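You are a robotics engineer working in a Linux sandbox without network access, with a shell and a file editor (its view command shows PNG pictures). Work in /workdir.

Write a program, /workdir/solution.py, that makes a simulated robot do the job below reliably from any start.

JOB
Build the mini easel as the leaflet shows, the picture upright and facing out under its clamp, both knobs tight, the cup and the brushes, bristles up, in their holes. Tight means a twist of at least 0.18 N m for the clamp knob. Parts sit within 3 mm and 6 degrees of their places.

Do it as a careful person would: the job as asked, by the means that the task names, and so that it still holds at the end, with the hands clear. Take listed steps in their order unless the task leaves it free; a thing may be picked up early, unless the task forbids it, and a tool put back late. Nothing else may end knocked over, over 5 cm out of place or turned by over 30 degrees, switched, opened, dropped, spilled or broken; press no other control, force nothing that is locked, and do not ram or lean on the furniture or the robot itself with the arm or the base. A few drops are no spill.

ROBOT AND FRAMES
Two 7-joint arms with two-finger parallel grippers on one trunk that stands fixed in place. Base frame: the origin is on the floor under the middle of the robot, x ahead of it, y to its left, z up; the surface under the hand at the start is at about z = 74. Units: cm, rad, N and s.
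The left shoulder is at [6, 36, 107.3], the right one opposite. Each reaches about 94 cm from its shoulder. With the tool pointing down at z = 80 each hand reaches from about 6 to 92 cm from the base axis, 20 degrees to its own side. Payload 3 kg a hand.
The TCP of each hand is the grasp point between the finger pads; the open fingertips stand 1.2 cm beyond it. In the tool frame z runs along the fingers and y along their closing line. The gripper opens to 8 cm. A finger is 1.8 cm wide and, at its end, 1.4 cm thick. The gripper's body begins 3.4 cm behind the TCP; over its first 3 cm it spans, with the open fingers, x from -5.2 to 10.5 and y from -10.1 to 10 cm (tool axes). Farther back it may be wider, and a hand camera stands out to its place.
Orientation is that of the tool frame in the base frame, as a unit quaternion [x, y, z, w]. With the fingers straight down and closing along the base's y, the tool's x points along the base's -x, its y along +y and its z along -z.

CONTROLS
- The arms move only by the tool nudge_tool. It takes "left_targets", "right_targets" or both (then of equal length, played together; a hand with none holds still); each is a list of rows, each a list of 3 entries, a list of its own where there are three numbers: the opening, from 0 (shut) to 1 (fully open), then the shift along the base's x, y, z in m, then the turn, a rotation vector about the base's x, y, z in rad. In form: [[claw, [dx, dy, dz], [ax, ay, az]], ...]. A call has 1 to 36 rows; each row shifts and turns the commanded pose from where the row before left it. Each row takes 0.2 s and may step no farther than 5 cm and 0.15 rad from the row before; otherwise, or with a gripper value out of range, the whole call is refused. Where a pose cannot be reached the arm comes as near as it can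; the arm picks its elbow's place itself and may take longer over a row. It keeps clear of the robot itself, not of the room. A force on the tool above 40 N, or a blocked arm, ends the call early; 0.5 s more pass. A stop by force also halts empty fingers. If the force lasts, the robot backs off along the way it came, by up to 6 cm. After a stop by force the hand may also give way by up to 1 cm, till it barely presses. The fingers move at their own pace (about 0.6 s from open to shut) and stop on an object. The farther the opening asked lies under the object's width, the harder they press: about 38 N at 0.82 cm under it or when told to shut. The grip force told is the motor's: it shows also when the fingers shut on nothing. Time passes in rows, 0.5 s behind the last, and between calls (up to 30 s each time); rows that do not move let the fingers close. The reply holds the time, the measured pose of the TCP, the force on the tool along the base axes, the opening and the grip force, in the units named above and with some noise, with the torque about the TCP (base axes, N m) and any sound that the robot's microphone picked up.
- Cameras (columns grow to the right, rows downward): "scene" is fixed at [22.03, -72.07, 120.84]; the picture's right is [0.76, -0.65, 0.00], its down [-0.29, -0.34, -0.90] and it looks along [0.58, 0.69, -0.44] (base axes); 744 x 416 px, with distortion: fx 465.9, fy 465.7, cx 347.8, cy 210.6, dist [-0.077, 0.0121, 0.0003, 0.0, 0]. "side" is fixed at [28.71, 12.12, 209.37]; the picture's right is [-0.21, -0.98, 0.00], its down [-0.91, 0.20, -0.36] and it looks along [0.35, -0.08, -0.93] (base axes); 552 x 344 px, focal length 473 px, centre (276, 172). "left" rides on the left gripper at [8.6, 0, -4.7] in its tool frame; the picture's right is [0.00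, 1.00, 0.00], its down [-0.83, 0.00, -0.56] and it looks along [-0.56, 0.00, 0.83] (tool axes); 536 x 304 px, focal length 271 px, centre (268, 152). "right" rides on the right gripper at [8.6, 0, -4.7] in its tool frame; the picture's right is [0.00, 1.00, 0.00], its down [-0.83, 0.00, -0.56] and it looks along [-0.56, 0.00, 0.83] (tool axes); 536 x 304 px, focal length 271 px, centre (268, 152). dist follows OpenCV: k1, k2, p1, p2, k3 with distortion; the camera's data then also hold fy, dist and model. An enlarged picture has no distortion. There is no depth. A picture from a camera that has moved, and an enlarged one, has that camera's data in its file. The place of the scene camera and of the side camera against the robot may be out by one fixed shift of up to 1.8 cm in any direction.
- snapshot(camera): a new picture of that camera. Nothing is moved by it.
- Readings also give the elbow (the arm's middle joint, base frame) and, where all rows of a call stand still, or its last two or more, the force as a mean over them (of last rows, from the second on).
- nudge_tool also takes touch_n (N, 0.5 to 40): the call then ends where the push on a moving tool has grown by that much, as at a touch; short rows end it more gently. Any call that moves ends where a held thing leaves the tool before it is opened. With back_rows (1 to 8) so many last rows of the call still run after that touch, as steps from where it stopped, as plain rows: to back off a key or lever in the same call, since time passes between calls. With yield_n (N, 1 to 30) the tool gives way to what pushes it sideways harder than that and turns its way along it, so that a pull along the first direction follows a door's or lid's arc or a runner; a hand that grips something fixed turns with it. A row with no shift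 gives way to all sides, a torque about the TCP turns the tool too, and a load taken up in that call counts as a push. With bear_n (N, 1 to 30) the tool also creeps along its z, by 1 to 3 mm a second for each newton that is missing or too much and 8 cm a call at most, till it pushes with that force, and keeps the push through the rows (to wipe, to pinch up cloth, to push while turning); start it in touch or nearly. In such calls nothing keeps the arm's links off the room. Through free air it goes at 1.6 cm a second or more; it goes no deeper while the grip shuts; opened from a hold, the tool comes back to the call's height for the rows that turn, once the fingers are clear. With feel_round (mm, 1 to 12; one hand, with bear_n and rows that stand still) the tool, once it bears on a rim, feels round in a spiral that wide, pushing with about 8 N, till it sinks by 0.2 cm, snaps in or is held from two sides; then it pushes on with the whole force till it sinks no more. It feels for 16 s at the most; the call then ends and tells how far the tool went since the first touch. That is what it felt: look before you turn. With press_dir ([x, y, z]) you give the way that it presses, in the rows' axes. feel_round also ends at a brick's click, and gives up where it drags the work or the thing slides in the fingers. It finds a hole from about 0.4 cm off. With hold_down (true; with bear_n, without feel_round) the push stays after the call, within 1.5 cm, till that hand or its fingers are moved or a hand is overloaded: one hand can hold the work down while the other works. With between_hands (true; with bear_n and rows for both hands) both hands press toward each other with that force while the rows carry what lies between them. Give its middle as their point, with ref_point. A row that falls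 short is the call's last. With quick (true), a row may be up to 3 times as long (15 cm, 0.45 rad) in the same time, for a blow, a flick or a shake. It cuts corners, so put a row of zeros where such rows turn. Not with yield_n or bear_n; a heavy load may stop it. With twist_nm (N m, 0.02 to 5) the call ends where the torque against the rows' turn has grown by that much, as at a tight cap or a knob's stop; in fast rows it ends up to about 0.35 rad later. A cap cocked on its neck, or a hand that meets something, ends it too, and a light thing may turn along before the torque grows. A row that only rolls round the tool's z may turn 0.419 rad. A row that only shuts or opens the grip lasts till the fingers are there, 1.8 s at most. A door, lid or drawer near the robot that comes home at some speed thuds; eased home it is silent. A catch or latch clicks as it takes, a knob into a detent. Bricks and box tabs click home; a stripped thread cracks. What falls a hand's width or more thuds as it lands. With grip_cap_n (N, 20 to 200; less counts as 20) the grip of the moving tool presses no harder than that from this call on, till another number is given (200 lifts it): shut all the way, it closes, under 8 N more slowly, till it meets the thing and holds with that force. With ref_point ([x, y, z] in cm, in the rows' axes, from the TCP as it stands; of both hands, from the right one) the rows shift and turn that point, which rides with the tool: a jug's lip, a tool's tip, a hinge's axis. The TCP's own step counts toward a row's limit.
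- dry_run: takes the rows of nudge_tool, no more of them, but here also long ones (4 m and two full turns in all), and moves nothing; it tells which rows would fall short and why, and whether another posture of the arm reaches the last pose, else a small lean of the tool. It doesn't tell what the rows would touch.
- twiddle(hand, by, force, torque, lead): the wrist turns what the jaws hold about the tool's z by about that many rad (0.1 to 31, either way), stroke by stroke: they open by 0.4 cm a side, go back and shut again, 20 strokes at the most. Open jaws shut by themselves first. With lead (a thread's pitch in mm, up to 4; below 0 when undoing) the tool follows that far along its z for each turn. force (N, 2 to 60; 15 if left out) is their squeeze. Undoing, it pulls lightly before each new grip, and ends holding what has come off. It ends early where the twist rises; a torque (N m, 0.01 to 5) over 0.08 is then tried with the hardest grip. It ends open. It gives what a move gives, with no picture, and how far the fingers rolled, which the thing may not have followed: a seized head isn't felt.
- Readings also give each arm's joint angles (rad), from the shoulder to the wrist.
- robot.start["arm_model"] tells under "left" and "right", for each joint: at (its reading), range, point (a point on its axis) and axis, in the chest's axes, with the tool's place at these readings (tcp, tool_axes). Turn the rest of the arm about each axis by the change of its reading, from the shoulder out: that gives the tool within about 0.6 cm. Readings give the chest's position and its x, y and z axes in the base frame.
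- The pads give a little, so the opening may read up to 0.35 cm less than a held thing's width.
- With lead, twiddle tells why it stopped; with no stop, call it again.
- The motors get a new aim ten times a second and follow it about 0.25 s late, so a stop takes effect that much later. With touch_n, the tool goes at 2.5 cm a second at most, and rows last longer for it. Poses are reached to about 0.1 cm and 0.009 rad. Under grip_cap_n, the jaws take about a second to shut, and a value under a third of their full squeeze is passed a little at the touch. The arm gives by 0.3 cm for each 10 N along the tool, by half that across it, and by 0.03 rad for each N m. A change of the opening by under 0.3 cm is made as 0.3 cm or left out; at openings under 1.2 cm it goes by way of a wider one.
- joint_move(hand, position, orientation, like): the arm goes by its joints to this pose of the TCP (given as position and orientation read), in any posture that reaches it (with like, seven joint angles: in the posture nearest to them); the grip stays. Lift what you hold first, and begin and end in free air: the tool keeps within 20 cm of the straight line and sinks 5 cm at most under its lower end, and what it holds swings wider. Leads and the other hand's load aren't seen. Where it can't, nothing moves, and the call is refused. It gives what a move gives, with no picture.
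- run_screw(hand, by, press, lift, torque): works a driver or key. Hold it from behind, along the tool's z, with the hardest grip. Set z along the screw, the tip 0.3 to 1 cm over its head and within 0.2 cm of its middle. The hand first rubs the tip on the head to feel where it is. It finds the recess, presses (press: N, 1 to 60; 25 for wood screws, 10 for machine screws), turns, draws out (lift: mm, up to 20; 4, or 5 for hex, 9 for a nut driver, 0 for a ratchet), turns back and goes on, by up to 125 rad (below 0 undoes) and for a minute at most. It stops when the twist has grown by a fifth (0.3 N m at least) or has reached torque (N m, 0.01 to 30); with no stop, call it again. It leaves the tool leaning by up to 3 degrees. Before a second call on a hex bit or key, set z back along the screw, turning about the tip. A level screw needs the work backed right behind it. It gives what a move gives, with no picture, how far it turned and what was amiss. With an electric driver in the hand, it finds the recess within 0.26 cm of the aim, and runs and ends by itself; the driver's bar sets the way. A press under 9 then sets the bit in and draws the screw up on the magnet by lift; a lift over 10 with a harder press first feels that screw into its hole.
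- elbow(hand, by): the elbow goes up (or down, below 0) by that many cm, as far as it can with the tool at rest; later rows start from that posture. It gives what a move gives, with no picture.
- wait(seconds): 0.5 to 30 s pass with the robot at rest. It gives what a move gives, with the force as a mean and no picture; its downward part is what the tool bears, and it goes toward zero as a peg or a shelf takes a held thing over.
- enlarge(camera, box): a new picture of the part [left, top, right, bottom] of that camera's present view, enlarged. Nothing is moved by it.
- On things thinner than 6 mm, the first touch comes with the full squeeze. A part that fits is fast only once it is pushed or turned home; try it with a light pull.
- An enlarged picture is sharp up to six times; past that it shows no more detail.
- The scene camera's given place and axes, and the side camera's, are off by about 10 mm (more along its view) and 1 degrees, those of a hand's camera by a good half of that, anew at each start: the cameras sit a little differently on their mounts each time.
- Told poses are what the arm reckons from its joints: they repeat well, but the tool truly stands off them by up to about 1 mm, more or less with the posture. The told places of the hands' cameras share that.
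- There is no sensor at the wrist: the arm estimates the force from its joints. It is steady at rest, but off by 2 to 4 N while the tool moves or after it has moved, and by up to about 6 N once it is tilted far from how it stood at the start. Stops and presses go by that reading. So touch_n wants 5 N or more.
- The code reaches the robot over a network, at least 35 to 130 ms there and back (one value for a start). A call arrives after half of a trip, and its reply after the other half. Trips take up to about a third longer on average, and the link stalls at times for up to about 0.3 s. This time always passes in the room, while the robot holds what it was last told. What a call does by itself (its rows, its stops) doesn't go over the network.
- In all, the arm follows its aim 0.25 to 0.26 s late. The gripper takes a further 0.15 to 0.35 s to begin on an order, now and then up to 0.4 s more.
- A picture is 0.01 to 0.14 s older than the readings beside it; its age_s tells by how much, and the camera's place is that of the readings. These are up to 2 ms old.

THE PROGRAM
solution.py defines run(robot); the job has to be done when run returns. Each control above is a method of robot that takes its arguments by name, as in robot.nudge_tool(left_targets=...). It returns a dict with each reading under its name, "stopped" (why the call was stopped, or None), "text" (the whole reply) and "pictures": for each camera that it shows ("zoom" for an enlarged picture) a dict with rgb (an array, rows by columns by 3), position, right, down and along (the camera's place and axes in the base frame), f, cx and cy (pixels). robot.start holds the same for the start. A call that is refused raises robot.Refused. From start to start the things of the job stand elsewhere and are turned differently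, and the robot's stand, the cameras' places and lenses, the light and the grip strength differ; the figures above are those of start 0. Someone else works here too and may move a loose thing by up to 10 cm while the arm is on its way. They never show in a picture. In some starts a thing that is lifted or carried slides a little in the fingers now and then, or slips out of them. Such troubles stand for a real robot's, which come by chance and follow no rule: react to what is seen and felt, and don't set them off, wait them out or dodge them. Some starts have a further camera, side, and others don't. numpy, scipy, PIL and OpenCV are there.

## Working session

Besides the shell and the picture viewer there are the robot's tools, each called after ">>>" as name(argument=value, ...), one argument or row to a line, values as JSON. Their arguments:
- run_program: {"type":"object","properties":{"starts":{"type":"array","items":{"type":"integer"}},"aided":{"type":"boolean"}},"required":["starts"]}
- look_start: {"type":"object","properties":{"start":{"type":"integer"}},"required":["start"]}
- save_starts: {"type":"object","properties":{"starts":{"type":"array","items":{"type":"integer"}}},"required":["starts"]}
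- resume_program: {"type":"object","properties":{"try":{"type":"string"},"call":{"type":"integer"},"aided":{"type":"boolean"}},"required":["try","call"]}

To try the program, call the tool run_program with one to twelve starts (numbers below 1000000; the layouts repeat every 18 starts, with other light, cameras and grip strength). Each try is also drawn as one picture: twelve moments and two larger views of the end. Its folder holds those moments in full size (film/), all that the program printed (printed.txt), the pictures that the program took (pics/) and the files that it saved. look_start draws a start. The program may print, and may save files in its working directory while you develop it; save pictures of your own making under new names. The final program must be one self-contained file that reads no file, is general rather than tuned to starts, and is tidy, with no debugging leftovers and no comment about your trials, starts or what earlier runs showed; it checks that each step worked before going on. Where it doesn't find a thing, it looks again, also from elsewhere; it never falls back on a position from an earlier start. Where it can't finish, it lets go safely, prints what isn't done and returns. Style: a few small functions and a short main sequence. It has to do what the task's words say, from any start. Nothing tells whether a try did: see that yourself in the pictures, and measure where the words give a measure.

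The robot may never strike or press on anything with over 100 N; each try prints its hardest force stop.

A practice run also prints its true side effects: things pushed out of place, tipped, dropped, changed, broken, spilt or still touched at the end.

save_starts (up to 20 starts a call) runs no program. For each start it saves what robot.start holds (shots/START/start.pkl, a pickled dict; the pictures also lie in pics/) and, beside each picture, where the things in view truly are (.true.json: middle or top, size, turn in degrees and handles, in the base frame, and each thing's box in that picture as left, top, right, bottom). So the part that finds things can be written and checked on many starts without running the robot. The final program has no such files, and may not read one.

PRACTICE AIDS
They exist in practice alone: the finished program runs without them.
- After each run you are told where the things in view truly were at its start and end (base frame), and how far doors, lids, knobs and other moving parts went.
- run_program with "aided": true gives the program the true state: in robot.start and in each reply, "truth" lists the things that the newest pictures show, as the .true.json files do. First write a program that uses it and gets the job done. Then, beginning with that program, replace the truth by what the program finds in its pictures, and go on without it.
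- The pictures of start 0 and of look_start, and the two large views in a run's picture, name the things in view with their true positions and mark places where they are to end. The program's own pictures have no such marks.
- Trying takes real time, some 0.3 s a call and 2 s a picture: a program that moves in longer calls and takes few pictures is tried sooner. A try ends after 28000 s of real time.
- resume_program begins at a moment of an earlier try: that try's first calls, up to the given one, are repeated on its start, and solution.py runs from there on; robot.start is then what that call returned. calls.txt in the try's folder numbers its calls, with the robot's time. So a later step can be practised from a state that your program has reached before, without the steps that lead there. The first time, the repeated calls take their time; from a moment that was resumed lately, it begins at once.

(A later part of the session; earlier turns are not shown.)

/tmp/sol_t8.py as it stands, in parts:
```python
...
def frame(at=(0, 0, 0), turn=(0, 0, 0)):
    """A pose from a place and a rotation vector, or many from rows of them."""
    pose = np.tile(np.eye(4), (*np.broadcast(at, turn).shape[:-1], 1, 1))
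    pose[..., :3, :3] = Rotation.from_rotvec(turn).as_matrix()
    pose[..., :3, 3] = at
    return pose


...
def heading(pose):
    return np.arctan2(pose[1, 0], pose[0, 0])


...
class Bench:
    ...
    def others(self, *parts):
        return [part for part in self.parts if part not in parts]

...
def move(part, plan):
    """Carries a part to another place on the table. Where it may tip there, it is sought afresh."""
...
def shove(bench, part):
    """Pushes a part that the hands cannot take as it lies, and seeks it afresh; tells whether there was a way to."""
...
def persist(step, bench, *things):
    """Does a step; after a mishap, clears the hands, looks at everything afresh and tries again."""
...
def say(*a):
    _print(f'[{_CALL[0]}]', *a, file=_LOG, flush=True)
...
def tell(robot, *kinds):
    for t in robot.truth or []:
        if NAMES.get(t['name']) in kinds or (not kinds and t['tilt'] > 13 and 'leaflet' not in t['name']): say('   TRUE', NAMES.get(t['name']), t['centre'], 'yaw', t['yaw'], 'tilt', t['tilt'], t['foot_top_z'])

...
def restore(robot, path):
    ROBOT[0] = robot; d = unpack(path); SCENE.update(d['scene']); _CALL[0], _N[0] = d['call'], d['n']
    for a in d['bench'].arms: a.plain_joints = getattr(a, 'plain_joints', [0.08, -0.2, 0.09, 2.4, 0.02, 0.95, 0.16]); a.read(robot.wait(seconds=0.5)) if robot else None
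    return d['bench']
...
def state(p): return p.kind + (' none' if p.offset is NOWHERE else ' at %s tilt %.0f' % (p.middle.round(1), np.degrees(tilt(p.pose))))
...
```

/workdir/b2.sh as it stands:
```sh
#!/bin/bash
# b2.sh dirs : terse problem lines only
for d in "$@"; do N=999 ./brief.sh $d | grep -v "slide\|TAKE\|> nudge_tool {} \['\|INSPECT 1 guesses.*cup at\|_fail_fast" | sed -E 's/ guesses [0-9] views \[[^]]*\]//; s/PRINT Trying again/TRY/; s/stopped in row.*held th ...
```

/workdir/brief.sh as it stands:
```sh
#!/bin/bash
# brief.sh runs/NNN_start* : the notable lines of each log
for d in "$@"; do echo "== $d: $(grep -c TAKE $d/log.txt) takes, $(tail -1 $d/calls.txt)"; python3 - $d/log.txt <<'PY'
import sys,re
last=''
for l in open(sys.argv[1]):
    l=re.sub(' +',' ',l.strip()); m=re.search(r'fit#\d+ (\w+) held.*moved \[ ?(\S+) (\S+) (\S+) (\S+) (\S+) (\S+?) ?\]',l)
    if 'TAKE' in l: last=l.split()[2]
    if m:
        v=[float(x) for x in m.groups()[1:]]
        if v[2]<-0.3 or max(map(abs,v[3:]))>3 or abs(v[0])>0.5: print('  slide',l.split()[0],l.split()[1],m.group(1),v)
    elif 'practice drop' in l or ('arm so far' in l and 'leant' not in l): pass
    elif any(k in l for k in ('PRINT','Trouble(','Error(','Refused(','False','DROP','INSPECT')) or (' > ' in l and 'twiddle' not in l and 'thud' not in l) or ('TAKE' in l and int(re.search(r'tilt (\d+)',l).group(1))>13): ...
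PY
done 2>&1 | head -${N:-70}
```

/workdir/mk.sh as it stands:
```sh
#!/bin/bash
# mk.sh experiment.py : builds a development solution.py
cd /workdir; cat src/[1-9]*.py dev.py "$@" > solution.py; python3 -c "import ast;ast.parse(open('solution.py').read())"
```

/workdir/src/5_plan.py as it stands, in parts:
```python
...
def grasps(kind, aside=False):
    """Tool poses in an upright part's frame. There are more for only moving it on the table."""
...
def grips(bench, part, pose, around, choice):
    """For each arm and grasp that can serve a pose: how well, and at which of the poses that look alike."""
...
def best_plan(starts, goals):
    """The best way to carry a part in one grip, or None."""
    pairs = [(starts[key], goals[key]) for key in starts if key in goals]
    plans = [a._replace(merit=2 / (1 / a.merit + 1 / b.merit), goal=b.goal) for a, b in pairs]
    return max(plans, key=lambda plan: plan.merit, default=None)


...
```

>>> run_program(
  starts=[0,123,124,125,126,127],
  aided=true,
)

```text
start 0: the program ran to its end; ended at 1584 s after 776 calls; force stops 0; side effects: none; picture: runs/063_start0/film.png
truly, at the start (base frame, cm): easel base middle [85.0, 6.7, 76.7], turned 4.0 degrees; easel post middle [78.6, 37.4, 85.7], turned -68.0 degrees; spacer block middle [50.3, 4.9, 75.1], turned 69.0 degrees; stubby brush middle [82.4, 27.7, 81.1], turned -68.0 degrees; easel post middle [80.6, 32.3, 85.7], turned -68.0 degrees; spacer block middle [64.6, 17.3, 75.1], turned -166.0 degrees; stubby brush middle [84.1, 23.5, 81.1], turned -68.0 degrees; canvas ledge middle [59.7, 26.5, 74.9], turned 179.0 degrees; posy canvas middle [81.3, -22.3, 80.1], turned -74.0 degrees; canvas clamp middle [71.4, -20.0, 74.8], turned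 -87.0 degrees; top rail middle [55.1, -31.3, 74.6], turned -51.0 degrees; dipping cup middle [53.6, -11.9, 76.4], turned -126.0 degrees; clamp knob middle [61.3, -13.4, 74.9], turned 86.0 degrees; clamp knob middle [67.4, -4.1, 74.9], turned 20.0 degrees; canvas holder middle [81.3, -22.3, 75.3], turned -74.0 degrees; parts holder middle [81.3, 30.4, 75.5], turned -68.0 degrees
truly, at the end (base frame, cm): easel base middle [58.1, 0.3, 76.7], turned -89.0 degrees; easel post middle [63.0, -5.6, 86.8], turned 1.0 degrees; spacer block middle [61.8, -5.6, 80.2], turned 91.0 degrees; stubby brush middle [51.9, 8.1, 82.1], turned 1.0 degrees; easel post middle [62.7, 6.4, 86.8], turned 180.0 degrees; spacer block middle [61.5, 6.4, 80.2], turned -88.0 degrees; stubby brush middle [52.1, 3.6, 82.1], turned -29.0 degrees; canvas ledge middle [61.0, 0.4, 82.4], turned -88.0 degrees; posy canvas middle [61.4, 0.3, 88.2], turned -88.0 degrees; canvas clamp middle [63.2, 0.4, 93.8], turned -88.0 degrees; top rail middle [64.7, 0.4, 96.6], turned 91.0 degrees; dipping cup middle [52.3, -6.1, 77.8], turned -125.0 degrees; clamp knob middle [65.0, -5.5, 98.2], turned 165.0 degrees; clamp knob middle [64.7, 6.4, 98.2], turned -101.0 degrees

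start 123: the program ran to its end; ended at 1621 s after 838 calls; force stops 0; side effects: none; picture: runs/063_start123/film.png
truly, at the start (base frame, cm): easel base middle [65.7, 6.6, 76.7], turned 79.0 degrees; easel post middle [59.9, 39.0, 85.7], turned -67.0 degrees; spacer block middle [45.7, -4.5, 75.1], turned -20.0 degrees; stubby brush middle [64.0, 29.3, 81.1], turned -67.0 degrees; easel post middle [62.1, 33.9, 85.7], turned -67.0 degrees; spacer block middle [51.5, 15.0, 75.1], turned 6.0 degrees; stubby brush middle [65.8, 25.2, 81.1], turned -67.0 degrees; canvas ledge middle [40.9, 36.4, 74.9], turned 96.0 degrees; posy canvas middle [67.3, -21.7, 80.1], turned -114.0 degrees; canvas clamp middle [52.9, -22.7, 74.8], turned 108.0 degrees; top rail middle [40.8, -26.1, 74.6], turned -116.0 degrees; dipping cup middle [37.2, -6.0, 76.4], turned 176.0 degrees; clamp knob middle [44.2, 1.2, 74.9], turned 131.0 degrees; clamp knob middle [72.4, -9.7, 74.9], turned -115.0 degrees; canvas holder middle [67.3, -21.7, 75.3], turned -114.0 degrees; parts holder middle [62.9, 32.1, 75.5], turned -67.0 degrees
truly, at the end (base frame, cm): easel base middle [58.1, 0.0, 76.7], turned -90.0 degrees; easel post middle [62.8, -5.9, 86.8], turned 0.0 degrees; spacer block middle [61.7, -6.0, 80.2], turned 0.0 degrees; stubby brush middle [52.1, 8.0, 82.1], turned -60.0 degrees; easel post middle [62.8, 6.0, 86.8], turned 179.0 degrees; spacer block middle [61.6, 6.0, 80.2], turned 90.0 degrees; stubby brush middle [52.1, 3.5, 82.1], turned 30.0 degrees; canvas ledge middle [61.0, 0.0, 82.4], turned -90.0 degrees; posy canvas middle [61.4, -0.1, 88.2], turned -90.0 degrees; canvas clamp middle [63.2, 0.0, 93.8], turned -90.0 degrees; top rail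 middle [64.7, 0.0, 96.6], turned -90.0 degrees; dipping cup middle [52.1, -6.3, 77.8], turned -124.0 degrees; clamp knob middle [64.8, 6.0, 98.2], turned 2.0 degrees; clamp knob middle [64.9, -5.9, 98.2], turned 156.0 degrees

start 124: the program ran to its end; ended at 1377 s after 693 calls; force stops 0; side effects: none; picture: runs/063_start124/film.png
truly, at the start (base frame, cm): easel base middle [63.6, 5.6, 76.7], turned 18.0 degrees; easel post middle [74.1, 35.7, 85.7], turned -51.0 degrees; spacer block middle [50.5, 29.2, 75.1], turned 176.0 degrees; stubby brush middle [80.6, 27.5, 81.1], turned -51.0 degrees; easel post middle [77.5, 31.4, 85.7], turned -51.0 degrees; spacer block middle [51.9, 22.4, 75.1], turned -90.0 degrees; stubby brush middle [83.5, 24.0, 81.1], turned -51.0 degrees; canvas ledge middle [57.8, 45.5, 74.9], turned -161.0 degrees; posy canvas middle [71.3, -17.4, 80.1], turned -109.0 degrees; canvas clamp middle [61.3, -26.9, 74.8], turned -89.0 degrees; top rail middle [54.0, -21.5, 74.6], turned -99.0 degrees; dipping cup middle [44.3, 7.2, 76.4], turned 167.0 degrees; clamp knob middle [46.9, -10.6, 74.9], turned -117.0 degrees; clamp knob middle [53.8, 35.0, 74.9], turned -171.0 degrees; parts holder middle [78.8, 29.8, 75.5], turned -51.0 degrees; canvas holder middle [71.3, -17.4, 75.3], turned -109.0 degrees
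truly, at the end (base frame, cm): easel base middle [58.0, 3.9, 76.7], turned -90.0 degrees; easel post middle [62.8, -2.0, 86.8], turned -1.0 degrees; spacer block middle [61.6, 10.0, 80.2], turned -90.0 degrees; stubby brush middle [52.1, 11.9, 82.1], turned -61.0 degrees; easel post middle [62.8, 9.9, 86.8], turned 179.0 degrees; spacer block middle [61.7, -2.1, 80.2], turned 180.0 degrees; stubby brush middle [52.1, 7.4, 82.1], turned -1.0 degrees; canvas ledge middle [61.0, 3.9, 82.4], turned -90.0 degrees; posy canvas middle [61.3, 3.9, 88.2], turned -90.0 degrees; canvas clamp middle [63.2, 4.0, 93.8], turned -90.0 degrees; top rail middle [64.6, 3.9, 96.6], turned -90.0 degrees; dipping cup middle [52.1, -2.3, 77.8], turned -162.0 degrees; clamp knob middle [64.8, -2.0, 98.2], turned -95.0 degrees; clamp knob middle [64.8, 9.9, 98.2], turned 80.0 degrees

start 125: the program ran to its end; ended at 1855 s after 939 calls; force stops 0; side effects: none; picture: runs/063_start125/film.png
truly, at the start (base frame, cm): easel base middle [70.2, 7.7, 76.7], turned 174.0 degrees; easel post middle [64.2, 40.8, 85.7], turned -112.0 degrees; spacer block middle [35.6, 14.6, 75.1], turned -93.0 degrees; stubby brush middle [60.3, 31.1, 81.1], turned -112.0 degrees; easel post middle [62.2, 35.7, 85.7], turned -112.0 degrees; spacer block middle [33.5, 24.1, 75.1], turned 60.0 degrees; stubby brush middle [58.6, 26.9, 81.1], turned -112.0 degrees; canvas ledge middle [48.1, 13.8, 74.9], turned 19.0 degrees; posy canvas middle [60.7, -28.2, 80.1], turned -98.0 degrees; canvas clamp middle [48.2, -35.4, 74.8], turned 79.0 degrees; top rail middle [42.2, -15.0, 74.6], turned 97.0 degrees; dipping cup middle [51.6, -7.9, 76.4], turned -145.0 degrees; clamp knob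 middle [34.6, -17.8, 74.9], turned 85.0 degrees; clamp knob middle [40.2, -0.8, 74.9], turned 86.0 degrees; canvas holder middle [60.7, -28.2, 75.3], turned -98.0 degrees; easel leaflet middle [80.3, -37.6, 87.3], turned -85.0 degrees
truly, at the end (base frame, cm): easel base middle [58.3, -3.9, 76.7], turned -91.0 degrees; easel post middle [63.0, -10.0, 86.8], turned -2.0 degrees; spacer block middle [61.8, -10.0, 80.2], turned 89.0 degrees; stubby brush middle [52.5, 4.2, 82.1], turned 149.0 degrees; easel post middle [63.2, 2.0, 86.8], turned 177.0 degrees; spacer block middle [62.0, 2.0, 80.2], turned -1.0 degrees; stubby brush middle [52.4, -0.3, 82.1], turned -120.0 degrees; canvas ledge middle [61.3, -4.0, 82.4], turned -91.0 degrees; posy canvas middle [61.7, -4.1, 88.2], turned -91.0 degrees; canvas clamp middle [63.5, -4.0, 93.8], turned -91.0 degrees; top rail middle [64.9, -4.0, 96.6], turned 89.0 degrees; dipping cup middle [52.2, -10.1, 77.8], turned 103.0 degrees; clamp knob middle [65.0, -10.0, 98.2], turned 113.0 degrees; clamp knob middle [65.2, 2.0, 98.2], turned 1.0 degrees

start 126: the program ran to its end; ended at 1720 s after 890 calls; force stops 0; side effects: none; picture: runs/063_start126/film.png
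truly, at the start (base frame, cm): easel base middle [85.0, 6.7, 76.7], turned 4.0 degrees; easel post middle [78.6, 37.4, 85.7], turned -68.0 degrees; spacer block middle [50.3, 4.9, 75.1], turned 69.0 degrees; stubby brush middle [82.4, 27.7, 81.1], turned -68.0 degrees; easel post middle [80.6, 32.3, 85.7], turned -68.0 degrees; spacer block middle [64.6, 17.3, 75.1], turned -166.0 degrees; stubby brush middle [84.1, 23.5, 81.1], turned -68.0 degrees; canvas ledge middle [59.7, 26.5, 74.9], turned 179.0 degrees; posy canvas middle [81.3, -22.3, 80.1], turned -74.0 degrees; canvas clamp middle [71.4, -20.0, 74.8], turned -87.0 degrees; top rail middle [55.1, -31.3, 74.6], turned -51.0 degrees; dipping cup middle [53.6, -11.9, 76.4], turned -126.0 degrees; clamp knob middle [61.3, -13.4, 74.9], turned 86.0 degrees; clamp knob middle [67.4, -4.1, 74.9], turned 20.0 degrees; canvas holder middle [81.3, -22.3, 75.3], turned -74.0 degrees
truly, at the end (base frame, cm): easel base middle [58.0, 4.1, 76.7], turned -90.0 degrees; easel post middle [62.8, -1.9, 86.8], turned 0.0 degrees; spacer block middle [61.7, -1.9, 80.2], turned 0.0 degrees; stubby brush middle [52.0, 12.1, 82.1], turned -60.0 degrees; easel post middle [62.8, 10.1, 86.8], turned 179.0 degrees; spacer block middle [61.6, 10.1, 80.2], turned 0.0 degrees; stubby brush middle [52.1, 7.6, 82.1], turned -30.0 degrees; canvas ledge middle [61.0, 4.1, 82.4], turned -90.0 degrees; posy canvas middle [61.4, 4.0, 88.2], turned -90.0 degrees; canvas clamp middle [63.2, 4.1, 93.8], turned -90.0 degrees; top rail middle [64.7, 4.1, 96.6], turned 90.0 degrees; dipping cup middle [52.0, -2.1, 77.8], turned -37.0 degrees; clamp knob middle [64.8, -1.9, 98.2], turned 114.0 degrees; clamp knob middle [64.8, 10.1, 98.2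], turned -31.0 degrees

start 127: the program ran to its end; ended at 1441 s after 730 calls; force stops 0; side effects: none; picture: runs/063_start127/film.png
truly, at the start (base frame, cm): easel base middle [63.1, -3.7, 76.7], turned -99.0 degrees; easel post middle [80.0, 26.8, 85.7], turned -79.0 degrees; spacer block middle [49.6, 21.6, 75.1], turned -61.0 degrees; stubby brush middle [81.9, 16.5, 81.1], turned -79.0 degrees; easel post middle [81.0, 21.4, 85.7], turned -79.0 degrees; spacer block middle [48.4, 6.7, 75.1], turned -40.0 degrees; stubby brush middle [82.8, 12.0, 81.1], turned -79.0 degrees; canvas ledge middle [61.0, 20.0, 74.9], turned 56.0 degrees; posy canvas middle [77.4, -29.9, 80.1], turned -95.0 degrees; canvas clamp middle [57.7, -25.8, 74.8], turned -80.0 degrees; top rail middle [45.4, -18.6, 74.6], turned -56.0 degrees; dipping cup middle [79.8, -5.5, 76.4], turned -71.0 degrees; clamp knob middle [47.5, 14.3, 74.9], turned 139.0 degrees; clamp knob middle [43.9, 0.1, 74.9], turned -143.0 degrees; canvas holder middle [77.4, -29.9, 75.3], turned -95.0 degrees; parts holder middle [81.4, 19.4, 75.5], turned -79.0 degrees
truly, at the end (base frame, cm): easel base middle [57.7, -3.9, 76.7], turned -91.0 degrees; easel post middle [62.4, -10.1, 86.8], turned -2.0 degrees; spacer block middle [61.5, 2.0, 80.2], turned -92.0 degrees; stubby brush middle [52.0, 4.2, 82.1], turned -32.0 degrees; easel post middle [62.7, 1.9, 86.8], turned 179.0 degrees; spacer block middle [61.2, -10.1, 80.2], turned 178.0 degrees; stubby brush middle [51.8, -0.3, 82.1], turned -2.0 degrees; canvas ledge middle [60.7, -4.0, 82.4], turned -92.0 degrees; posy canvas middle [61.1, -4.1, 88.2], turned -92.0 degrees; canvas clamp middle [63.0, -4.1,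 93.8], turned -91.0 degrees; top rail middle [64.5, -4.1, 96.6], turned 89.0 degrees; dipping cup middle [51.7, -10.0, 77.8], turned -73.0 degrees; clamp knob middle [64.8, 1.9, 98.2], turned 37.0 degrees; clamp knob middle [64.5, -10.2, 98.2], turned -102.0 degrees
```

```bash
cd /workdir; T=5 ./b2.sh runs/063_*; grep -n "SAVED s0\|SAVED s1_" runs/063_start0/log.txt; grep TAKE runs/063_start0/log.txt | head -5 | cut -c1-120; cat > x22.py <<'E'
@traced
def run(robot):
    global pushes
    b=restore(robot,__import__('glob').glob('/workdir/runs/063_start0/s1_*.pkl')[0]); base=b.base; own=pushes
    for yaw in (-pi/2, pi/2):
        for _ in range(3):
            starts=grips(b,base,base.pose,b.others(base),grasps('base',True))
            plan=best_plan(starts,grips(b,base,frame((73,3,74),(0,0,yaw)),b.others(base),grasps('base',True)))
            if plan: move(base,plan); break
            move(base,best_plan(starts,grips(b,base,frame((66,3,74),(0,0,0)),b.others(base),grasps('base',True))))
        pushes=lambda *a:[np.array([13.,0,0])]
        shove(b,base); pushes=own; say('SET UP',state(base),np.degrees(heading(base.pose)))
        persist(place_base,b); tell(robot,'base')
E
./mk.sh x22.py
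```

```text
== runs/063_start0: 18 takes, 776 1583.7 s wait
== runs/063_start123: 17 takes, 838 1620.7 s wait
  [524] TRY: the fingers missed the knob.
  [612] INSPECT 17 -> knob at [46.6 -6.7 75. ] tilt 0 [([46.6, -6.7, 74.9], 0)]
== runs/063_start124: 14 takes, 693 1376.7 s wait
  [117] TRY: the fingers met something at the clamp.
  [205] INSPECT 30 -> clamp at [ 50.5 -44.4 74.8] tilt 0 [([50.6, -44.4, 74.8], 0)]
  [419] > nudge_tool {} slip
  [419] TRY: the right hand did not arrive: slip
  [507] INSPECT 14 -> spacer at [35. 16.1 75.1] tilt 0 [([35.0, 16.1, 75.1], 0)]
== runs/063_start126: 18 takes, 890 1720.0 s wait
  [326] TRY: the fingers missed the spacer.
  [414] INSPECT 8 -> spacer at [57.8 39.4 75.1] tilt 0 [([57.8, 39.4, 75.1], 0)]
== runs/063_start127: 16 takes, 730 1441.2 s wait
11:[107] SAVED s0
45:[265] SAVED s1_265
[107] TAKE spacer left merit 1.00 from [50.37  4.95] tilt 0 to [62. 44. 74.] tilt 0 tool z [-0.  0. -1.] [ 0.  0. -1.]
[127] TAKE knob left merit 1.00 from [67.51 -4.09] tilt 0 to [78. 52. 74.] tilt 0 tool z [ 0.  0. -1.] [ 0.  0. -1.]
[148] TAKE knob right merit 0.84 from [ 61.24 -13.42] tilt 0 to [ 74. -40.  74.] tilt 0 tool z [-0.3  -0.01 -0.96] [-0.2
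[171] TAKE cup right merit 1.00 from [ 53.83 -12.24] tilt 0 to [ 58. -52.  74.] tilt 0 tool z [-0.  0. -1.] [ 0.  0. -1.
[191] TAKE base left merit 0.57 from [85.05  6.69] tilt 0 to [58.  0. 74.] tilt 0 tool z [ 0.31 -0.15 -0.94] [-0.17 -0.3
```

>>> resume_program(
  try="063_start0",
  call=265,
  aided=true,
)

```text
start 0: the program ran to its end; ended at 1381 s after 458 calls; force stops 0; side effects: none; picture: runs/064_start0/film.png
truly, at the start (base frame, cm): easel base middle [85.0, 6.7, 76.7], turned 4.0 degrees; easel post middle [78.6, 37.4, 85.7], turned -68.0 degrees; spacer block middle [50.3, 4.9, 75.1], turned 69.0 degrees; stubby brush middle [82.4, 27.7, 81.1], turned -68.0 degrees; easel post middle [80.6, 32.3, 85.7], turned -68.0 degrees; spacer block middle [64.6, 17.3, 75.1], turned -166.0 degrees; stubby brush middle [84.1, 23.5, 81.1], turned -68.0 degrees; canvas ledge middle [59.7, 26.5, 74.9], turned 179.0 degrees; posy canvas middle [81.3, -22.3, 80.1], turned -74.0 degrees; canvas clamp middle [71.4, -20.0, 74.8], turned -87.0 degrees; top rail middle [55.1, -31.3, 74.6], turned -51.0 degrees; dipping cup middle [53.6, -11.9, 76.4], turned -126.0 degrees; clamp knob middle [61.3, -13.4, 74.9], turned 86.0 degrees; clamp knob middle [67.4, -4.1, 74.9], turned 20.0 degrees; canvas holder middle [81.3, -22.3, 75.3], turned -74.0 degrees; parts holder middle [81.3, 30.4, 75.5], turned -68.0 degrees
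truly, at the end (base frame, cm): easel base middle [58.0, -0.1, 76.7], turned -90.0 degrees; easel post middle [78.6, 37.4, 85.7], turned -68.0 degrees; spacer block middle [61.8, 44.0, 75.1], turned 90.0 degrees; stubby brush middle [82.4, 27.7, 81.1], turned -68.0 degrees; easel post middle [80.6, 32.3, 85.7], turned -68.0 degrees; spacer block middle [64.6, 17.3, 75.1], turned -166.0 degrees; stubby brush middle [84.1, 23.5, 81.1], turned -68.0 degrees; canvas ledge middle [59.7, 26.5, 74.9], turned 179.0 degrees; posy canvas middle [81.3, -22.3, 80.1], turned -74.0 degrees; canvas clamp middle [71.4, -20.0, 74.8], turned -87.0 degrees; top rail middle [55.1, -31.3, 74.6], turned -51.0 degrees; dipping cup middle [57.9, -51.9, 76.4], turned 173.0 degrees; clamp knob middle [74.0, -40.0, 74.9], turned 126.0 degrees; clamp knob middle [77.9, 51.8, 74.9], turned 56.0 degrees; canvas holder middle [81.3, -22.3, 75.3], turned -74.0 degrees; parts holder middle [81.3, 30.4, 75.5], turned -68.0 degrees
```

```bash
cd /workdir && grep "SET UP\|SHOVE\|TAKE\|PRINT\|Error" runs/064_start0/log.txt | cut -c1-220 | head -40; cat mk.sh; cat b2.sh; wc -l src/*.py
```

```text
[267] TAKE base left merit 0.70 from [57.91  0.08] tilt 0 to [73.  3. 74.] tilt 0 tool z [ 0.  0. -1.] [ 0.  0. -1.]
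[290]   SHOVE base at [73.   3.  76.9] tilt 0 ('left', array([61.95,  4.43, 77.85]), array([-0.11,  0.01, -0.99]), array([14.,  0.]))
[397] SET UP base at [76.4  2.5 76.9] tilt 0 -93.88885601874244
[397] TAKE base left merit 0.70 from [76.45  2.47] tilt 0 to [58.  0. 74.] tilt 0 tool z [ 0.  0. -1.] [ 0.  0. -1.]
[418] PRINT Trying again: the base did not come down on the table.
[533] TAKE base left merit 0.70 from [76.44  2.45] tilt 0 to [58.  0. 74.] tilt 0 tool z [ 0.  0. -1.] [ 0.  0. -1.]
[556] TAKE base left merit 0.44 from [58.  0.] tilt 0 to [73.  3. 74.] tilt 0 tool z [-0.15 -0.52 -0.84] [ 0.15  0.52 -0.84]
[578]   SHOVE base at [73.   3.  76.9] tilt 0 ('left', array([65.66,  5.83, 79.31]), array([ 0.03,  0.  , -1.  ]), array([14.,  0.]))
[680] SET UP base at [85.3  2.  76.9] tilt 0 74.8362908362897
[680] TAKE base right merit 0.36 from [85.27  2.01] tilt 0 to [78.  4. 74.] tilt 0 tool z [ 0.24  0.24 -0.94] [ 0.33  0.09 -0.94]
[700] TAKE base left merit 1.00 from [78.  4.] tilt 0 to [58.  0. 74.] tilt 0 tool z [ 0.12 -0.12 -0.98] [-0.17 -0.   -0.98]
#!/bin/bash
# mk.sh experiment.py : builds a development solution.py
cd /workdir; cat src/[1-9]*.py dev.py "$@" > solution.py; python3 -c "import ast;ast.parse(open('solution.py').read())"
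#!/bin/bash
# b2.sh dirs : terse problem lines only
for d in "$@"; do N=999 ./brief.sh $d | grep -v "slide\|TAKE\|> nudge_tool {} \['\|INSPECT 1 guesses.*cup at\|_fail_fast" | sed -E 's/ guesses [0-9] views \[[^]]*\]//; s/PRINT Trying again/TRY/; s/stopped in row.*held thing left.*/slip/; s/ fits.*//' | awk '{k=$0; sub(/^ *\[[0-9]+\]/,"",k); gsub(/INSPECT [0-9]+/,"",k); if(!(k in s) || /DROP/){s[k]=1; print}}' | cut -c1-150 | tail -${T:-8}; done
  284 src/1_shapes.py
  142 src/2_vision.py
  223 src/3_arm.py
  285 src/4_find.py
  280 src/5_plan.py
  226 src/6_measure.py
  327 src/7_job.py
 1767 total
```

```bash
cd /workdir && cat src/1_*.py src/2_*.py
```

```text
"""Builds the mini easel with two arms and their hand cameras.

Lengths are in cm, poses are 4 x 4 matrices in the robot's base frame. Every part has an
edge model that is fitted to the pictures: on the table, in the fingers and in its seat.
"""
from collections import namedtuple
from contextlib import suppress
from functools import cache
from itertools import islice, product

import cv2
import numpy as np
from numpy import pi
from numpy.linalg import inv, norm
from scipy.ndimage import map_coordinates
from scipy.spatial.transform import Rotation


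class Trouble(Exception):
    """A step did not work."""


# ---------------------------------------------------------------- frames

def frame(at=(0, 0, 0), turn=(0, 0, 0)):
    """A pose from a place and a rotation vector, or many from rows of them."""
    pose = np.tile(np.eye(4), (*np.broadcast(at, turn).shape[:-1], 1, 1))
    pose[..., :3, :3] = Rotation.from_rotvec(turn).as_matrix()
    pose[..., :3, 3] = at
    return pose


def shift(x=0.0, y=0.0, z=0.0):
    return frame((x, y, z))


def turned(x=0.0, y=0.0, z=0.0):
    return frame(turn=(x, y, z))


def apply(pose, points):
    return np.asarray(points, float) @ pose[:3, :3].T + pose[:3, 3]


def apply_each(poses, points):
    return points @ poses[:, :3, :3].swapaxes(1, 2) + poses[:, None, :3, 3]


def turn_of(pose):
    return Rotation.from_matrix(pose[:3, :3]).as_rotvec()


def unit(vectors):
    return vectors / (norm(vectors, axis=-1, keepdims=True) + 1e-12)


def dot(a, b):
    return (a * b).sum(-1, keepdims=True)


def heading(pose):
    return np.arctan2(pose[1, 0], pose[0, 0])


def tilt(pose):
    return np.arccos(np.clip(pose[2, 2], -1, 1))


def wrap(angle):
    return (angle + pi) % (2 * pi) - pi


def gap(a, b):
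    """Distance and angle between two poses."""
    return norm(a[:3, 3] - b[:3, 3]), norm(turn_of(inv(a) @ b))


def box_distance(local, box):
    box = np.array(box, "f4")
    return np.sqrt(sum(np.maximum(abs(local[..., i] - box[i].mean()) - np.ptp(box[i]) / 2, 0) ** 2
                       for i in range(3)).min(-1))


DOWN = np.diag([-1.0, 1.0, -1.0, 1.0])


def tool_at(point, yaw=0.0, lean=0.0):
    """Fingers down at a point; a positive lean swings their tips away from the camera."""
    return frame(point, (0, 0, yaw)) @ turned(y=-lean) @ DOWN


# ---------------------------------------------------------------- the parts

class Shape:
    """Points on a part's edges (for the pictures), its convex solids, and points on its skin."""

    def __init__(self, spacing=0.25):
        self.spacing = spacing
        self.edge, self.way, self.skin = np.zeros((3, 0, 3))
        self.solids, self.corners, self.tubes = [], [], []

    def line(self, a, b):
        a, b = np.asarray(a, float), np.asarray(b, float)
        count = int(np.clip(norm(b - a) / self.spacing, 2, 36))
        self.edge = np.vstack([self.edge, np.linspace(a, b, count + 2)[1:-1]])
        self.way = np.vstack([self.way, np.tile((b - a) / norm(b - a), (count, 1))])

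    def loop(self, corners):
        for a, b in zip(corners, np.roll(corners, -1, 0)):
            self.line(a, b)
        return self

    def square(self, middle, width, pose=np.eye(4)):
        return self.loop(apply(pose, np.c_[polygon(4, width / 2 ** 0.5, pi / 4), np.zeros(4)] + middle))

    def ring(self, middle, radius):
        spokes = np.pad(polygon(int(np.clip(50 * radius, 16, 48)), 1.0), ((0, 0), (0, 1)))
        self.edge = np.vstack([self.edge, middle + radius * spokes])
        self.way = np.vstack([self.way, np.cross([0, 0, 1], spokes)])
        return self

    def prism(self, outline, z, pose=np.eye(4), edges="low top side"):
        low, top = (apply(pose, np.c_[outline, np.full(len(outline), h)]) for h in z)
        for name, corners in (("low", low), ("top", top)):
            if name in edges:
                self.loop(corners)
        if "side" in edges:
            for a, b in zip(low, top):
                self.line(a, b)
        up, after = pose[:3, 2], np.roll(low, -1, 0)
        out = np.cross(after - low, up)
        out /= norm(out, axis=1)[:, None]
        self.solids.append((np.vstack([out, up, -up]), np.r_[(out * low).sum(1), up @ top[0], -up @ low[0]]))
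        self.corners.append(np.vstack([low, top]))
        rim = np.vstack([np.linspace(a, b, int(norm(b - a) / 1.5) + 1, endpoint=False) for a, b in zip(low, after)])
        levels = np.linspace(0, z[1] - z[0], int((z[1] - z[0]) / 1.5) + 2)
        lid = top.mean(0) + (rim[::3] - low.mean(0)) / 2
        self.skin = np.vstack([self.skin, lid] + [rim + h * up for h in levels])
        return self

    def box(self, x, y, z, pose=np.eye(4), edges="low top side"):
        return self.prism([(x[1], y[1]), (x[0], y[1]), (x[0], y[0]), (x[1], y[0])], z, pose, edges)

    def tube(self, radius, z):
        """A round piece; one that tapers has two radii."""
        self.tubes.append((np.resize(radius, 2), z))
        return self.prism(polygon(12, np.min(radius)), z, edges="")

    @property
    def bounds(self):
        return np.c_[self.skin.min(0), self.skin.max(0)]

    @property
    def middle(self):
        return self.bounds.mean(1)

    @property
    def core(self):
        """Points a little under the skin."""
        return self.skin - np.clip(self.skin - self.middle, -0.3, 0.3)

    def holds(self, points):
        return np.any([(points @ normals.T < offsets).all(1) for normals, offsets in self.solids], axis=0)

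    def outline(self, eye):
        """Edge points and their directions as seen from eye, with the flanks of round pieces."""
        points, ways = [self.edge], [self.way]
        for (radii, (low, top)), side in product(self.tubes, (1, -1)):
            level = radii[0] + (radii[1] - radii[0]) * (eye[2] - low) / (top - low)
            angle = np.arctan2(eye[1], eye[0]) + side * np.arccos(np.clip(level / (norm(eye[:2]) + 1e-9), -0.99, 0.99))
            a, b = np.c_[radii[:, None] * polygon(1, 1, angle), (low, top)]
            points.append(np.linspace(a, b, int((top - low) / self.spacing) + 2)[1:-1])
            ways.append(np.tile(unit(b - a), (len(points[-1]), 1)))
        return np.vstack(points), np.vstack(ways)

    def hides(self, points, eye, swell=-0.03):
        hidden = np.zeros(len(points), bool)
        for normals, offsets in self.solids:
            slope = (eye - points) @ normals.T + 1e-12
            meets = (offsets + swell - points @ normals.T) / slope
            hidden |= np.where(slope < 0, meets, 0).max(1) < np.where(slope > 0, meets, 1).min(1)
        return hidden


def polygon(corners, radius, start=0.0):
    angles = start + np.arange(corners) * 2 * pi / corners
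    return radius * np.c_[np.cos(angles), np.sin(angles)]


def both(half):
    return -half, half


# Each part's origin is the middle of its underside; x runs along it and y toward its back.
BLOCK = frame((0, 3.365, 5.11), (-np.radians(10), 0, 0))   # top of the base's leaning socket block
RISER = BLOCK @ shift(z=-3.6)                               # midway between the posts' feet
TRAY = 3.35
CUP_HOLE = shift(6.2, -5.96, TRAY)
BRUSH_HOLES = shift(-8.0, -5.96, TRAY), shift(-3.5, -5.96, TRAY)
POST_X = -6.0, 6.0
POST_WOOD, POST_TIP = 20.7, 22.62
LEDGE_HOLES, CLAMP_HOLES = 1.0, 0.85
# The gripper's body and camera in the tool frame.
HAND = [(both(2.0), both(10.2), (-6, -3.4)), (both(2.7), both(10.4), (-11, -6)), (both(4.6), both(10.2), (-15, -11)),
        ((-5.2, 0), both(1.6), (-8.6, -4.2)), ((7.3, 11.3), both(1.5), (-8.4, -4.0)), ((2, 9), both(0.6), (-10.2, -6.6))]


def make_shapes():
    base = Shape(0.3).box(both(10), both(8.75), (0.3, 1.3))
    base.box(both(10), (-8.75, -3.27), (1.3, TRAY), edges="top side")
    base.box(both(8.5), both(1.7), (-3.5, 0), BLOCK, edges="top side").ring(CUP_HOLE[:3, 3], 2.06)
    ledge = Shape().box(both(8.5), both(2.6), (0, 1.2)).box(both(8.5), (-2.6, -2.02), (1.2, 1.88), edges="top side")
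    clamp = Shape().box(both(8.5), both(2.55), (0.5, 1.7))
    for lip in ((-2.55, -2.05), (2.05, 2.55)):
        clamp.box(both(8.5), lip, (0, 0.5), edges="low side")
    rail = Shape().box(both(8.5), both(1.2), (0, 1.2))
    for x, hole in zip(POST_X, BRUSH_HOLES):
        base.square((x, 0, -0.02), 1.63, BLOCK).ring(hole[:3, 3], 0.63)
        ledge.square((x, LEDGE_HOLES, 1.18), 1.69).square((x, LEDGE_HOLES, 0.02), 1.8)
        clamp.square((x, CLAMP_HOLES, 1.68), 1.69).square((x, CLAMP_HOLES, 0.52), 1.8)
        rail.ring((x, 0, 1.2), 0.53).ring((x, 0, 0), 0.53)
    post = Shape(0.12).box(both(0.8), both(0.8), (0.2, 20.1), edges="low side").square((0, 0, POST_WOOD), 1.24)
    for x, y in product((-1, 1), repeat=2):
        post.line((0.8 * x, 0.8 * y, 20.1), (0.62 * x, 0.62 * y, POST_WOOD))
    post.box(both(0.6), both(0.6), (20.1, POST_WOOD), edges="").tube(0.29, (POST_WOOD, POST_TIP - 0.1))
    post.ring((0, 0, POST_WOOD), 0.29).ring((0, 0, POST_TIP), 0.19)
    stand = Shape().box(both(6), both(3.5), (0, 0.6))
    for wall in ((-2.1, -0.9), (0.9, 2.1)):
        stand.box(both(6), wall, (0.6, 2.6), edges="top side")
    knob = Shape(0.15).prism(polygon(10, 1.4), (0.6, 1.9), edges="low top").tube(0.8, (0, 0.6))
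    knob.ring((0, 0, 1.9), 0.33).ring((0, 0, 0), 0.33).ring((0, 0, 0), 0.8)
    brush = Shape(0.2).ring((0, 0, 0), 0.32).ring((0, 0, 9.55), 0.49).ring((0, 0, 11.3), 0.49)
    profile = np.array([(0.32, 0), (0.59, 0.3), (0.59, 8.6), (0.49, 9.55), (0.49, 11.3), (0.55, 12.15), (0.12, 13.6)])
    for ends in zip(profile, profile[1:]):
        brush.tube(*np.transpose(ends))
    hand = Shape().tube(4.7, (-26, -15)).box(both(0.95), both(4.5), (-3.4, 1.2))
    for box in HAND:
        hand.box(*box)
    return dict(
        base=base, ledge=ledge, clamp=clamp, rail=rail, post=post, stand=stand, knob=knob, brush=brush, hand=hand,
        spacer=Shape(0.15).box(both(1.5), both(1.5), (0, 2.2)).square((0, 0, 2.18), 1.8).square((0, 0, 0.02), 1.8),
        cup=Shape(0.15).tube(2.0, (0, 4.8)).ring((0, 0, 4.8), 2.0).ring((0, 0, 4.8), 1.79).ring((0, 0, 0.1), 2.0),
        canvas=Shape().box(both(7.5), both(0.8), (0, 11)),
        rack=Shape(0.3).box(both(10), both(3.5), (0, 3)),
        leaflet=Shape(1.0).box(both(21), (0, 0.1), (0, 29.7), turned(x=-0.47)).box(both(21), (3, 20), (0, 1), edges=""))


SHAPES = make_shapes()
NOWHERE = shift(x=-1000)


class Part:
    """A thing on the table. It rides with its holder: another part, a hand or nothing."""

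    def __init__(self, kind, pose=NOWHERE, seat=None):
        self.kind, self.shape, self.seat = kind, SHAPES[kind], seat
        self.holder, self.offset, self.last = None, pose, pose
        self.home = pose, None

    def put(self, pose, holder=None):
        """Notes where the part is now; one that is lost remembers where it last was."""
        if self.offset is not NOWHERE:
            self.last = self.pose
        self.holder, self.offset = holder, inv(holder.pose) @ pose if holder else pose

    @property
    def pose(self):
        return self.holder.pose @ self.offset if self.holder else self.offset

    @property
    def skin(self):
        return apply(self.pose, self.shape.skin)

    @property
    def middle(self):
        return apply(self.pose, self.shape.middle)

    @property
    def fallen(self):
        return tilt(self.pose) > 0.3

    def distance(self, points):
        """How near these points come to the box around the part."""
        return box_distance(apply(inv(self.pose), points), self.shape.bounds)


# ---------------------------------------------------------------- fitting shapes to pictures

SHIFTS = np.array([step for step in product(range(-6, 7), repeat=2) if norm(step) <= 6]) / 6


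def camera_pose(picture):
    axes = np.array([picture["right"], picture["down"], picture["along"]]).T
    return frame(picture["position"], Rotation.from_matrix(axes).as_rotvec())


def framed(camera, lens, points):
    focal, centre, size = lens
    seen = apply(inv(camera), points)
    pixels = focal * seen[:, :2] / np.maximum(seen[:, 2:], 1e-3) + centre
    return (seen[:, 2] > 1) & (pixels > 3).all(1) & (pixels < size - 4).all(1)


def outlines(parts):
    return [(part.shape, part.pose) for part in parts]


def hidden(points, camera, blockers, swell=-0.03):
    behind = np.zeros(len(points), bool)
    for shape, pose in blockers:
        behind |= shape.hides(apply(inv(pose), points), apply(inv(pose), camera[:3, 3]), swell)
    return behind


class View:
    """A picture of a hand's camera with the tool's pose at that moment."""

    def __init__(self, arm, picture):
        self.arm, self.rgb, self.focal = arm, picture["rgb"], picture["f"]
        self.centre = np.array([picture["cx"], picture["cy"]]) - 0.5
        self.tool = camera_pose(picture) @ inv(arm.told_mount)
        self.tool[:3, 3] = arm.pose[:3, 3]
        self.fingers = finger_shape(arm.width)
        self.image = cv2.GaussianBlur(np.sqrt(self.rgb.astype("f4") / 255), (0, 0), 0.7)

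    @property
    def camera(self):
        return self.tool @ self.arm.mount

    def pixels(self, seen):
        return self.focal * seen[..., :2] / np.maximum(seen[..., 2:], 1e-3) + self.centre

    def sample(self, image, pixels):
        pixels = pixels.astype("f4")
        return cv2.remap(image, pixels[..., 0], pixels[..., 1], cv2.INTER_LINEAR, borderMode=cv2.BORDER_REPLICATE)

    def shows(self, points, blockers=()):
        """Which of these points lie in the picture with nothing known in front of them."""
        free = framed(self.camera, (self.focal, self.centre, np.array(self.rgb.shape[1::-1])), points)
        free[free] = ~hidden(points[free], self.camera, [(self.fingers, self.tool), *blockers])
        return free

    def nearest_edges(self, pixels, normals, reach):
        """Offset along each normal to a colour edge within reach, and that edge's strength.

        The points first vote for a common shift, so that they don't each take the edge next to theirs.
        """
        steps = np.arange(-np.ceil(reach) - 2, np.ceil(reach) + 2.1, 0.5)
        lines = pixels[:, None] + steps[:, None] * normals[:, None]
        along = normals[:, None, ::-1] * (1, -1)
        profile = sum(self.sample(self.image, lines + k * along) for k in (-2, 0, 2)) / 3
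        slope, steps = norm(profile[:, 4:] - profile[:, :-4], axis=2), steps[3:-3]
        before, here, after = slope[:, :-2], slope[:, 1:-1], slope[:, 2:]
        rows, offsets = np.arange(len(pixels)), reach * SHIFTS @ normals.T
        support = cv2.dilate(np.sqrt(here), np.ones((1, 1 + 2 * int(reach / 5))))
        votes = support[rows, np.clip(2 * (offsets - steps[0]) + 0.5, 0, len(steps) - 1).astype(int)].sum(1)
        common = offsets[np.argmax(votes * (1 - 0.05 * norm(SHIFTS, axis=1)))]
        merit = np.sqrt(here) * np.exp(-2 * ((steps - common[:, None]) / reach) ** 2) * ((here >= after) & (here > before))
        best = rows, merit.argmax(1)
        fine = 0.25 * (before - after)[best] / np.minimum((before - 2 * here + after)[best], -1e-9)
        return steps[best[1]] + np.clip(fine, -0.5, 0.5), here[best] * (merit[best] > 0)


def finger_shape(width):
    fingers = Shape()
    for y in ((width / 2 + 0.1, width / 2 + 2.1), (-width / 2 - 2.1, -width / 2 - 0.1)):
        fingers.box(both(1.1), y, (-3.4, 1.35), edges="")
    return fingers


def match_edges(view, shape, pose, reach, blockers):
    """For the visible edge points: place, the direction in space that the picture measures, miss and weight."""
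    camera = view.camera
    points, ways = shape.outline(apply(inv(pose), camera[:3, 3]))
    points, ways = apply(pose, points), ways @ pose[:3, :3].T
    free = view.shows(points, [(shape, pose), *blockers])
    if free.sum() < 4:
        return None
    points, ways = points[free], ways[free]
    seen = apply(inv(camera), points)
    pixels = view.pixels(seen)
    along = view.pixels(apply(inv(camera), points + 0.01 * ways)) - pixels
    normals = along[:, ::-1] * (-1, 1) / (norm(along, axis=1)[:, None] + 1e-9)
    window = max(2.0, reach * view.focal / np.median(seen[:, 2]))
    miss, strength = view.nearest_edges(pixels, normals, window)
    slope = view.focal / seen[:, 2:] * np.c_[normals, -(normals * seen[:, :2]).sum(1) / seen[:, 2]]
    unit = window / 3
    return points, slope @ camera[:3, :3].T / unit, miss / unit, np.clip((strength - 0.015) / 0.05, 0, 1)


def levers(points, slopes, pivot):
    """How the measured misses change when the points shift and turn with the pivot frame."""
    local = slopes @ pivot[:3, :3]
    return np.c_[local, np.cross(apply(inv(pivot), points), local)]


FLAT = (1, 1, 0, 0, 0, 0.3)                         # freedom of a part that lies on the table
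MOUNT_PLAY = (1, 1, 1, 0.02, 0.02, 0.02)


def fit(shape, pose, views, play=FLAT, reach=0.6, pivot=None, blockers=(), calibrate=False):
    """Moves pose till the shape's edges lie on those in the views; gives it with the match of each edge point.

    play is the doubt in the three shifts and turns of the pivot frame. With calibrate, the
    camera's seat on its hand is fitted as well.
    """
    pivot = pose if pivot is None else pivot
    stiffness = 1 / (np.r_[play, np.multiply(MOUNT_PLAY, calibrate)] + 1e-6) ** 2
    total = np.zeros(12)
    for window in np.geomspace(reach, 0.06, 8):
        found = [(v, match_edges(v, shape, pose, window, blockers)) for v in views]
        found = [(np.c_[levers(*m[:2], pivot), -levers(*m[:2], v.camera)], m[2], m[3]) for v, m in found if m]
        if not found:
            return pose, np.zeros(1)
        jacobian, miss, weight = (np.concatenate(column) for column in zip(*found))
        step = np.zeros(12)
        for _ in range(8):
            trust = 0.1 * weight / (1 + (miss - jacobian @ step) ** 2) ** 2
            step = np.linalg.solve(jacobian.T @ (jacobian * trust[:, None]) + np.diag(stiffness),
                                   jacobian.T @ (trust * miss) - stiffness * total)
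        total += step
        moved = pivot @ frame(step[:3], step[3:6])
        pose, pivot = moved @ inv(pivot) @ pose, moved
        if calibrate:
            views[0].arm.mount = views[0].arm.mount @ frame(step[6:9], step[9:])
    return pose, weight * (abs(miss - jacobian @ step) < 2)
```

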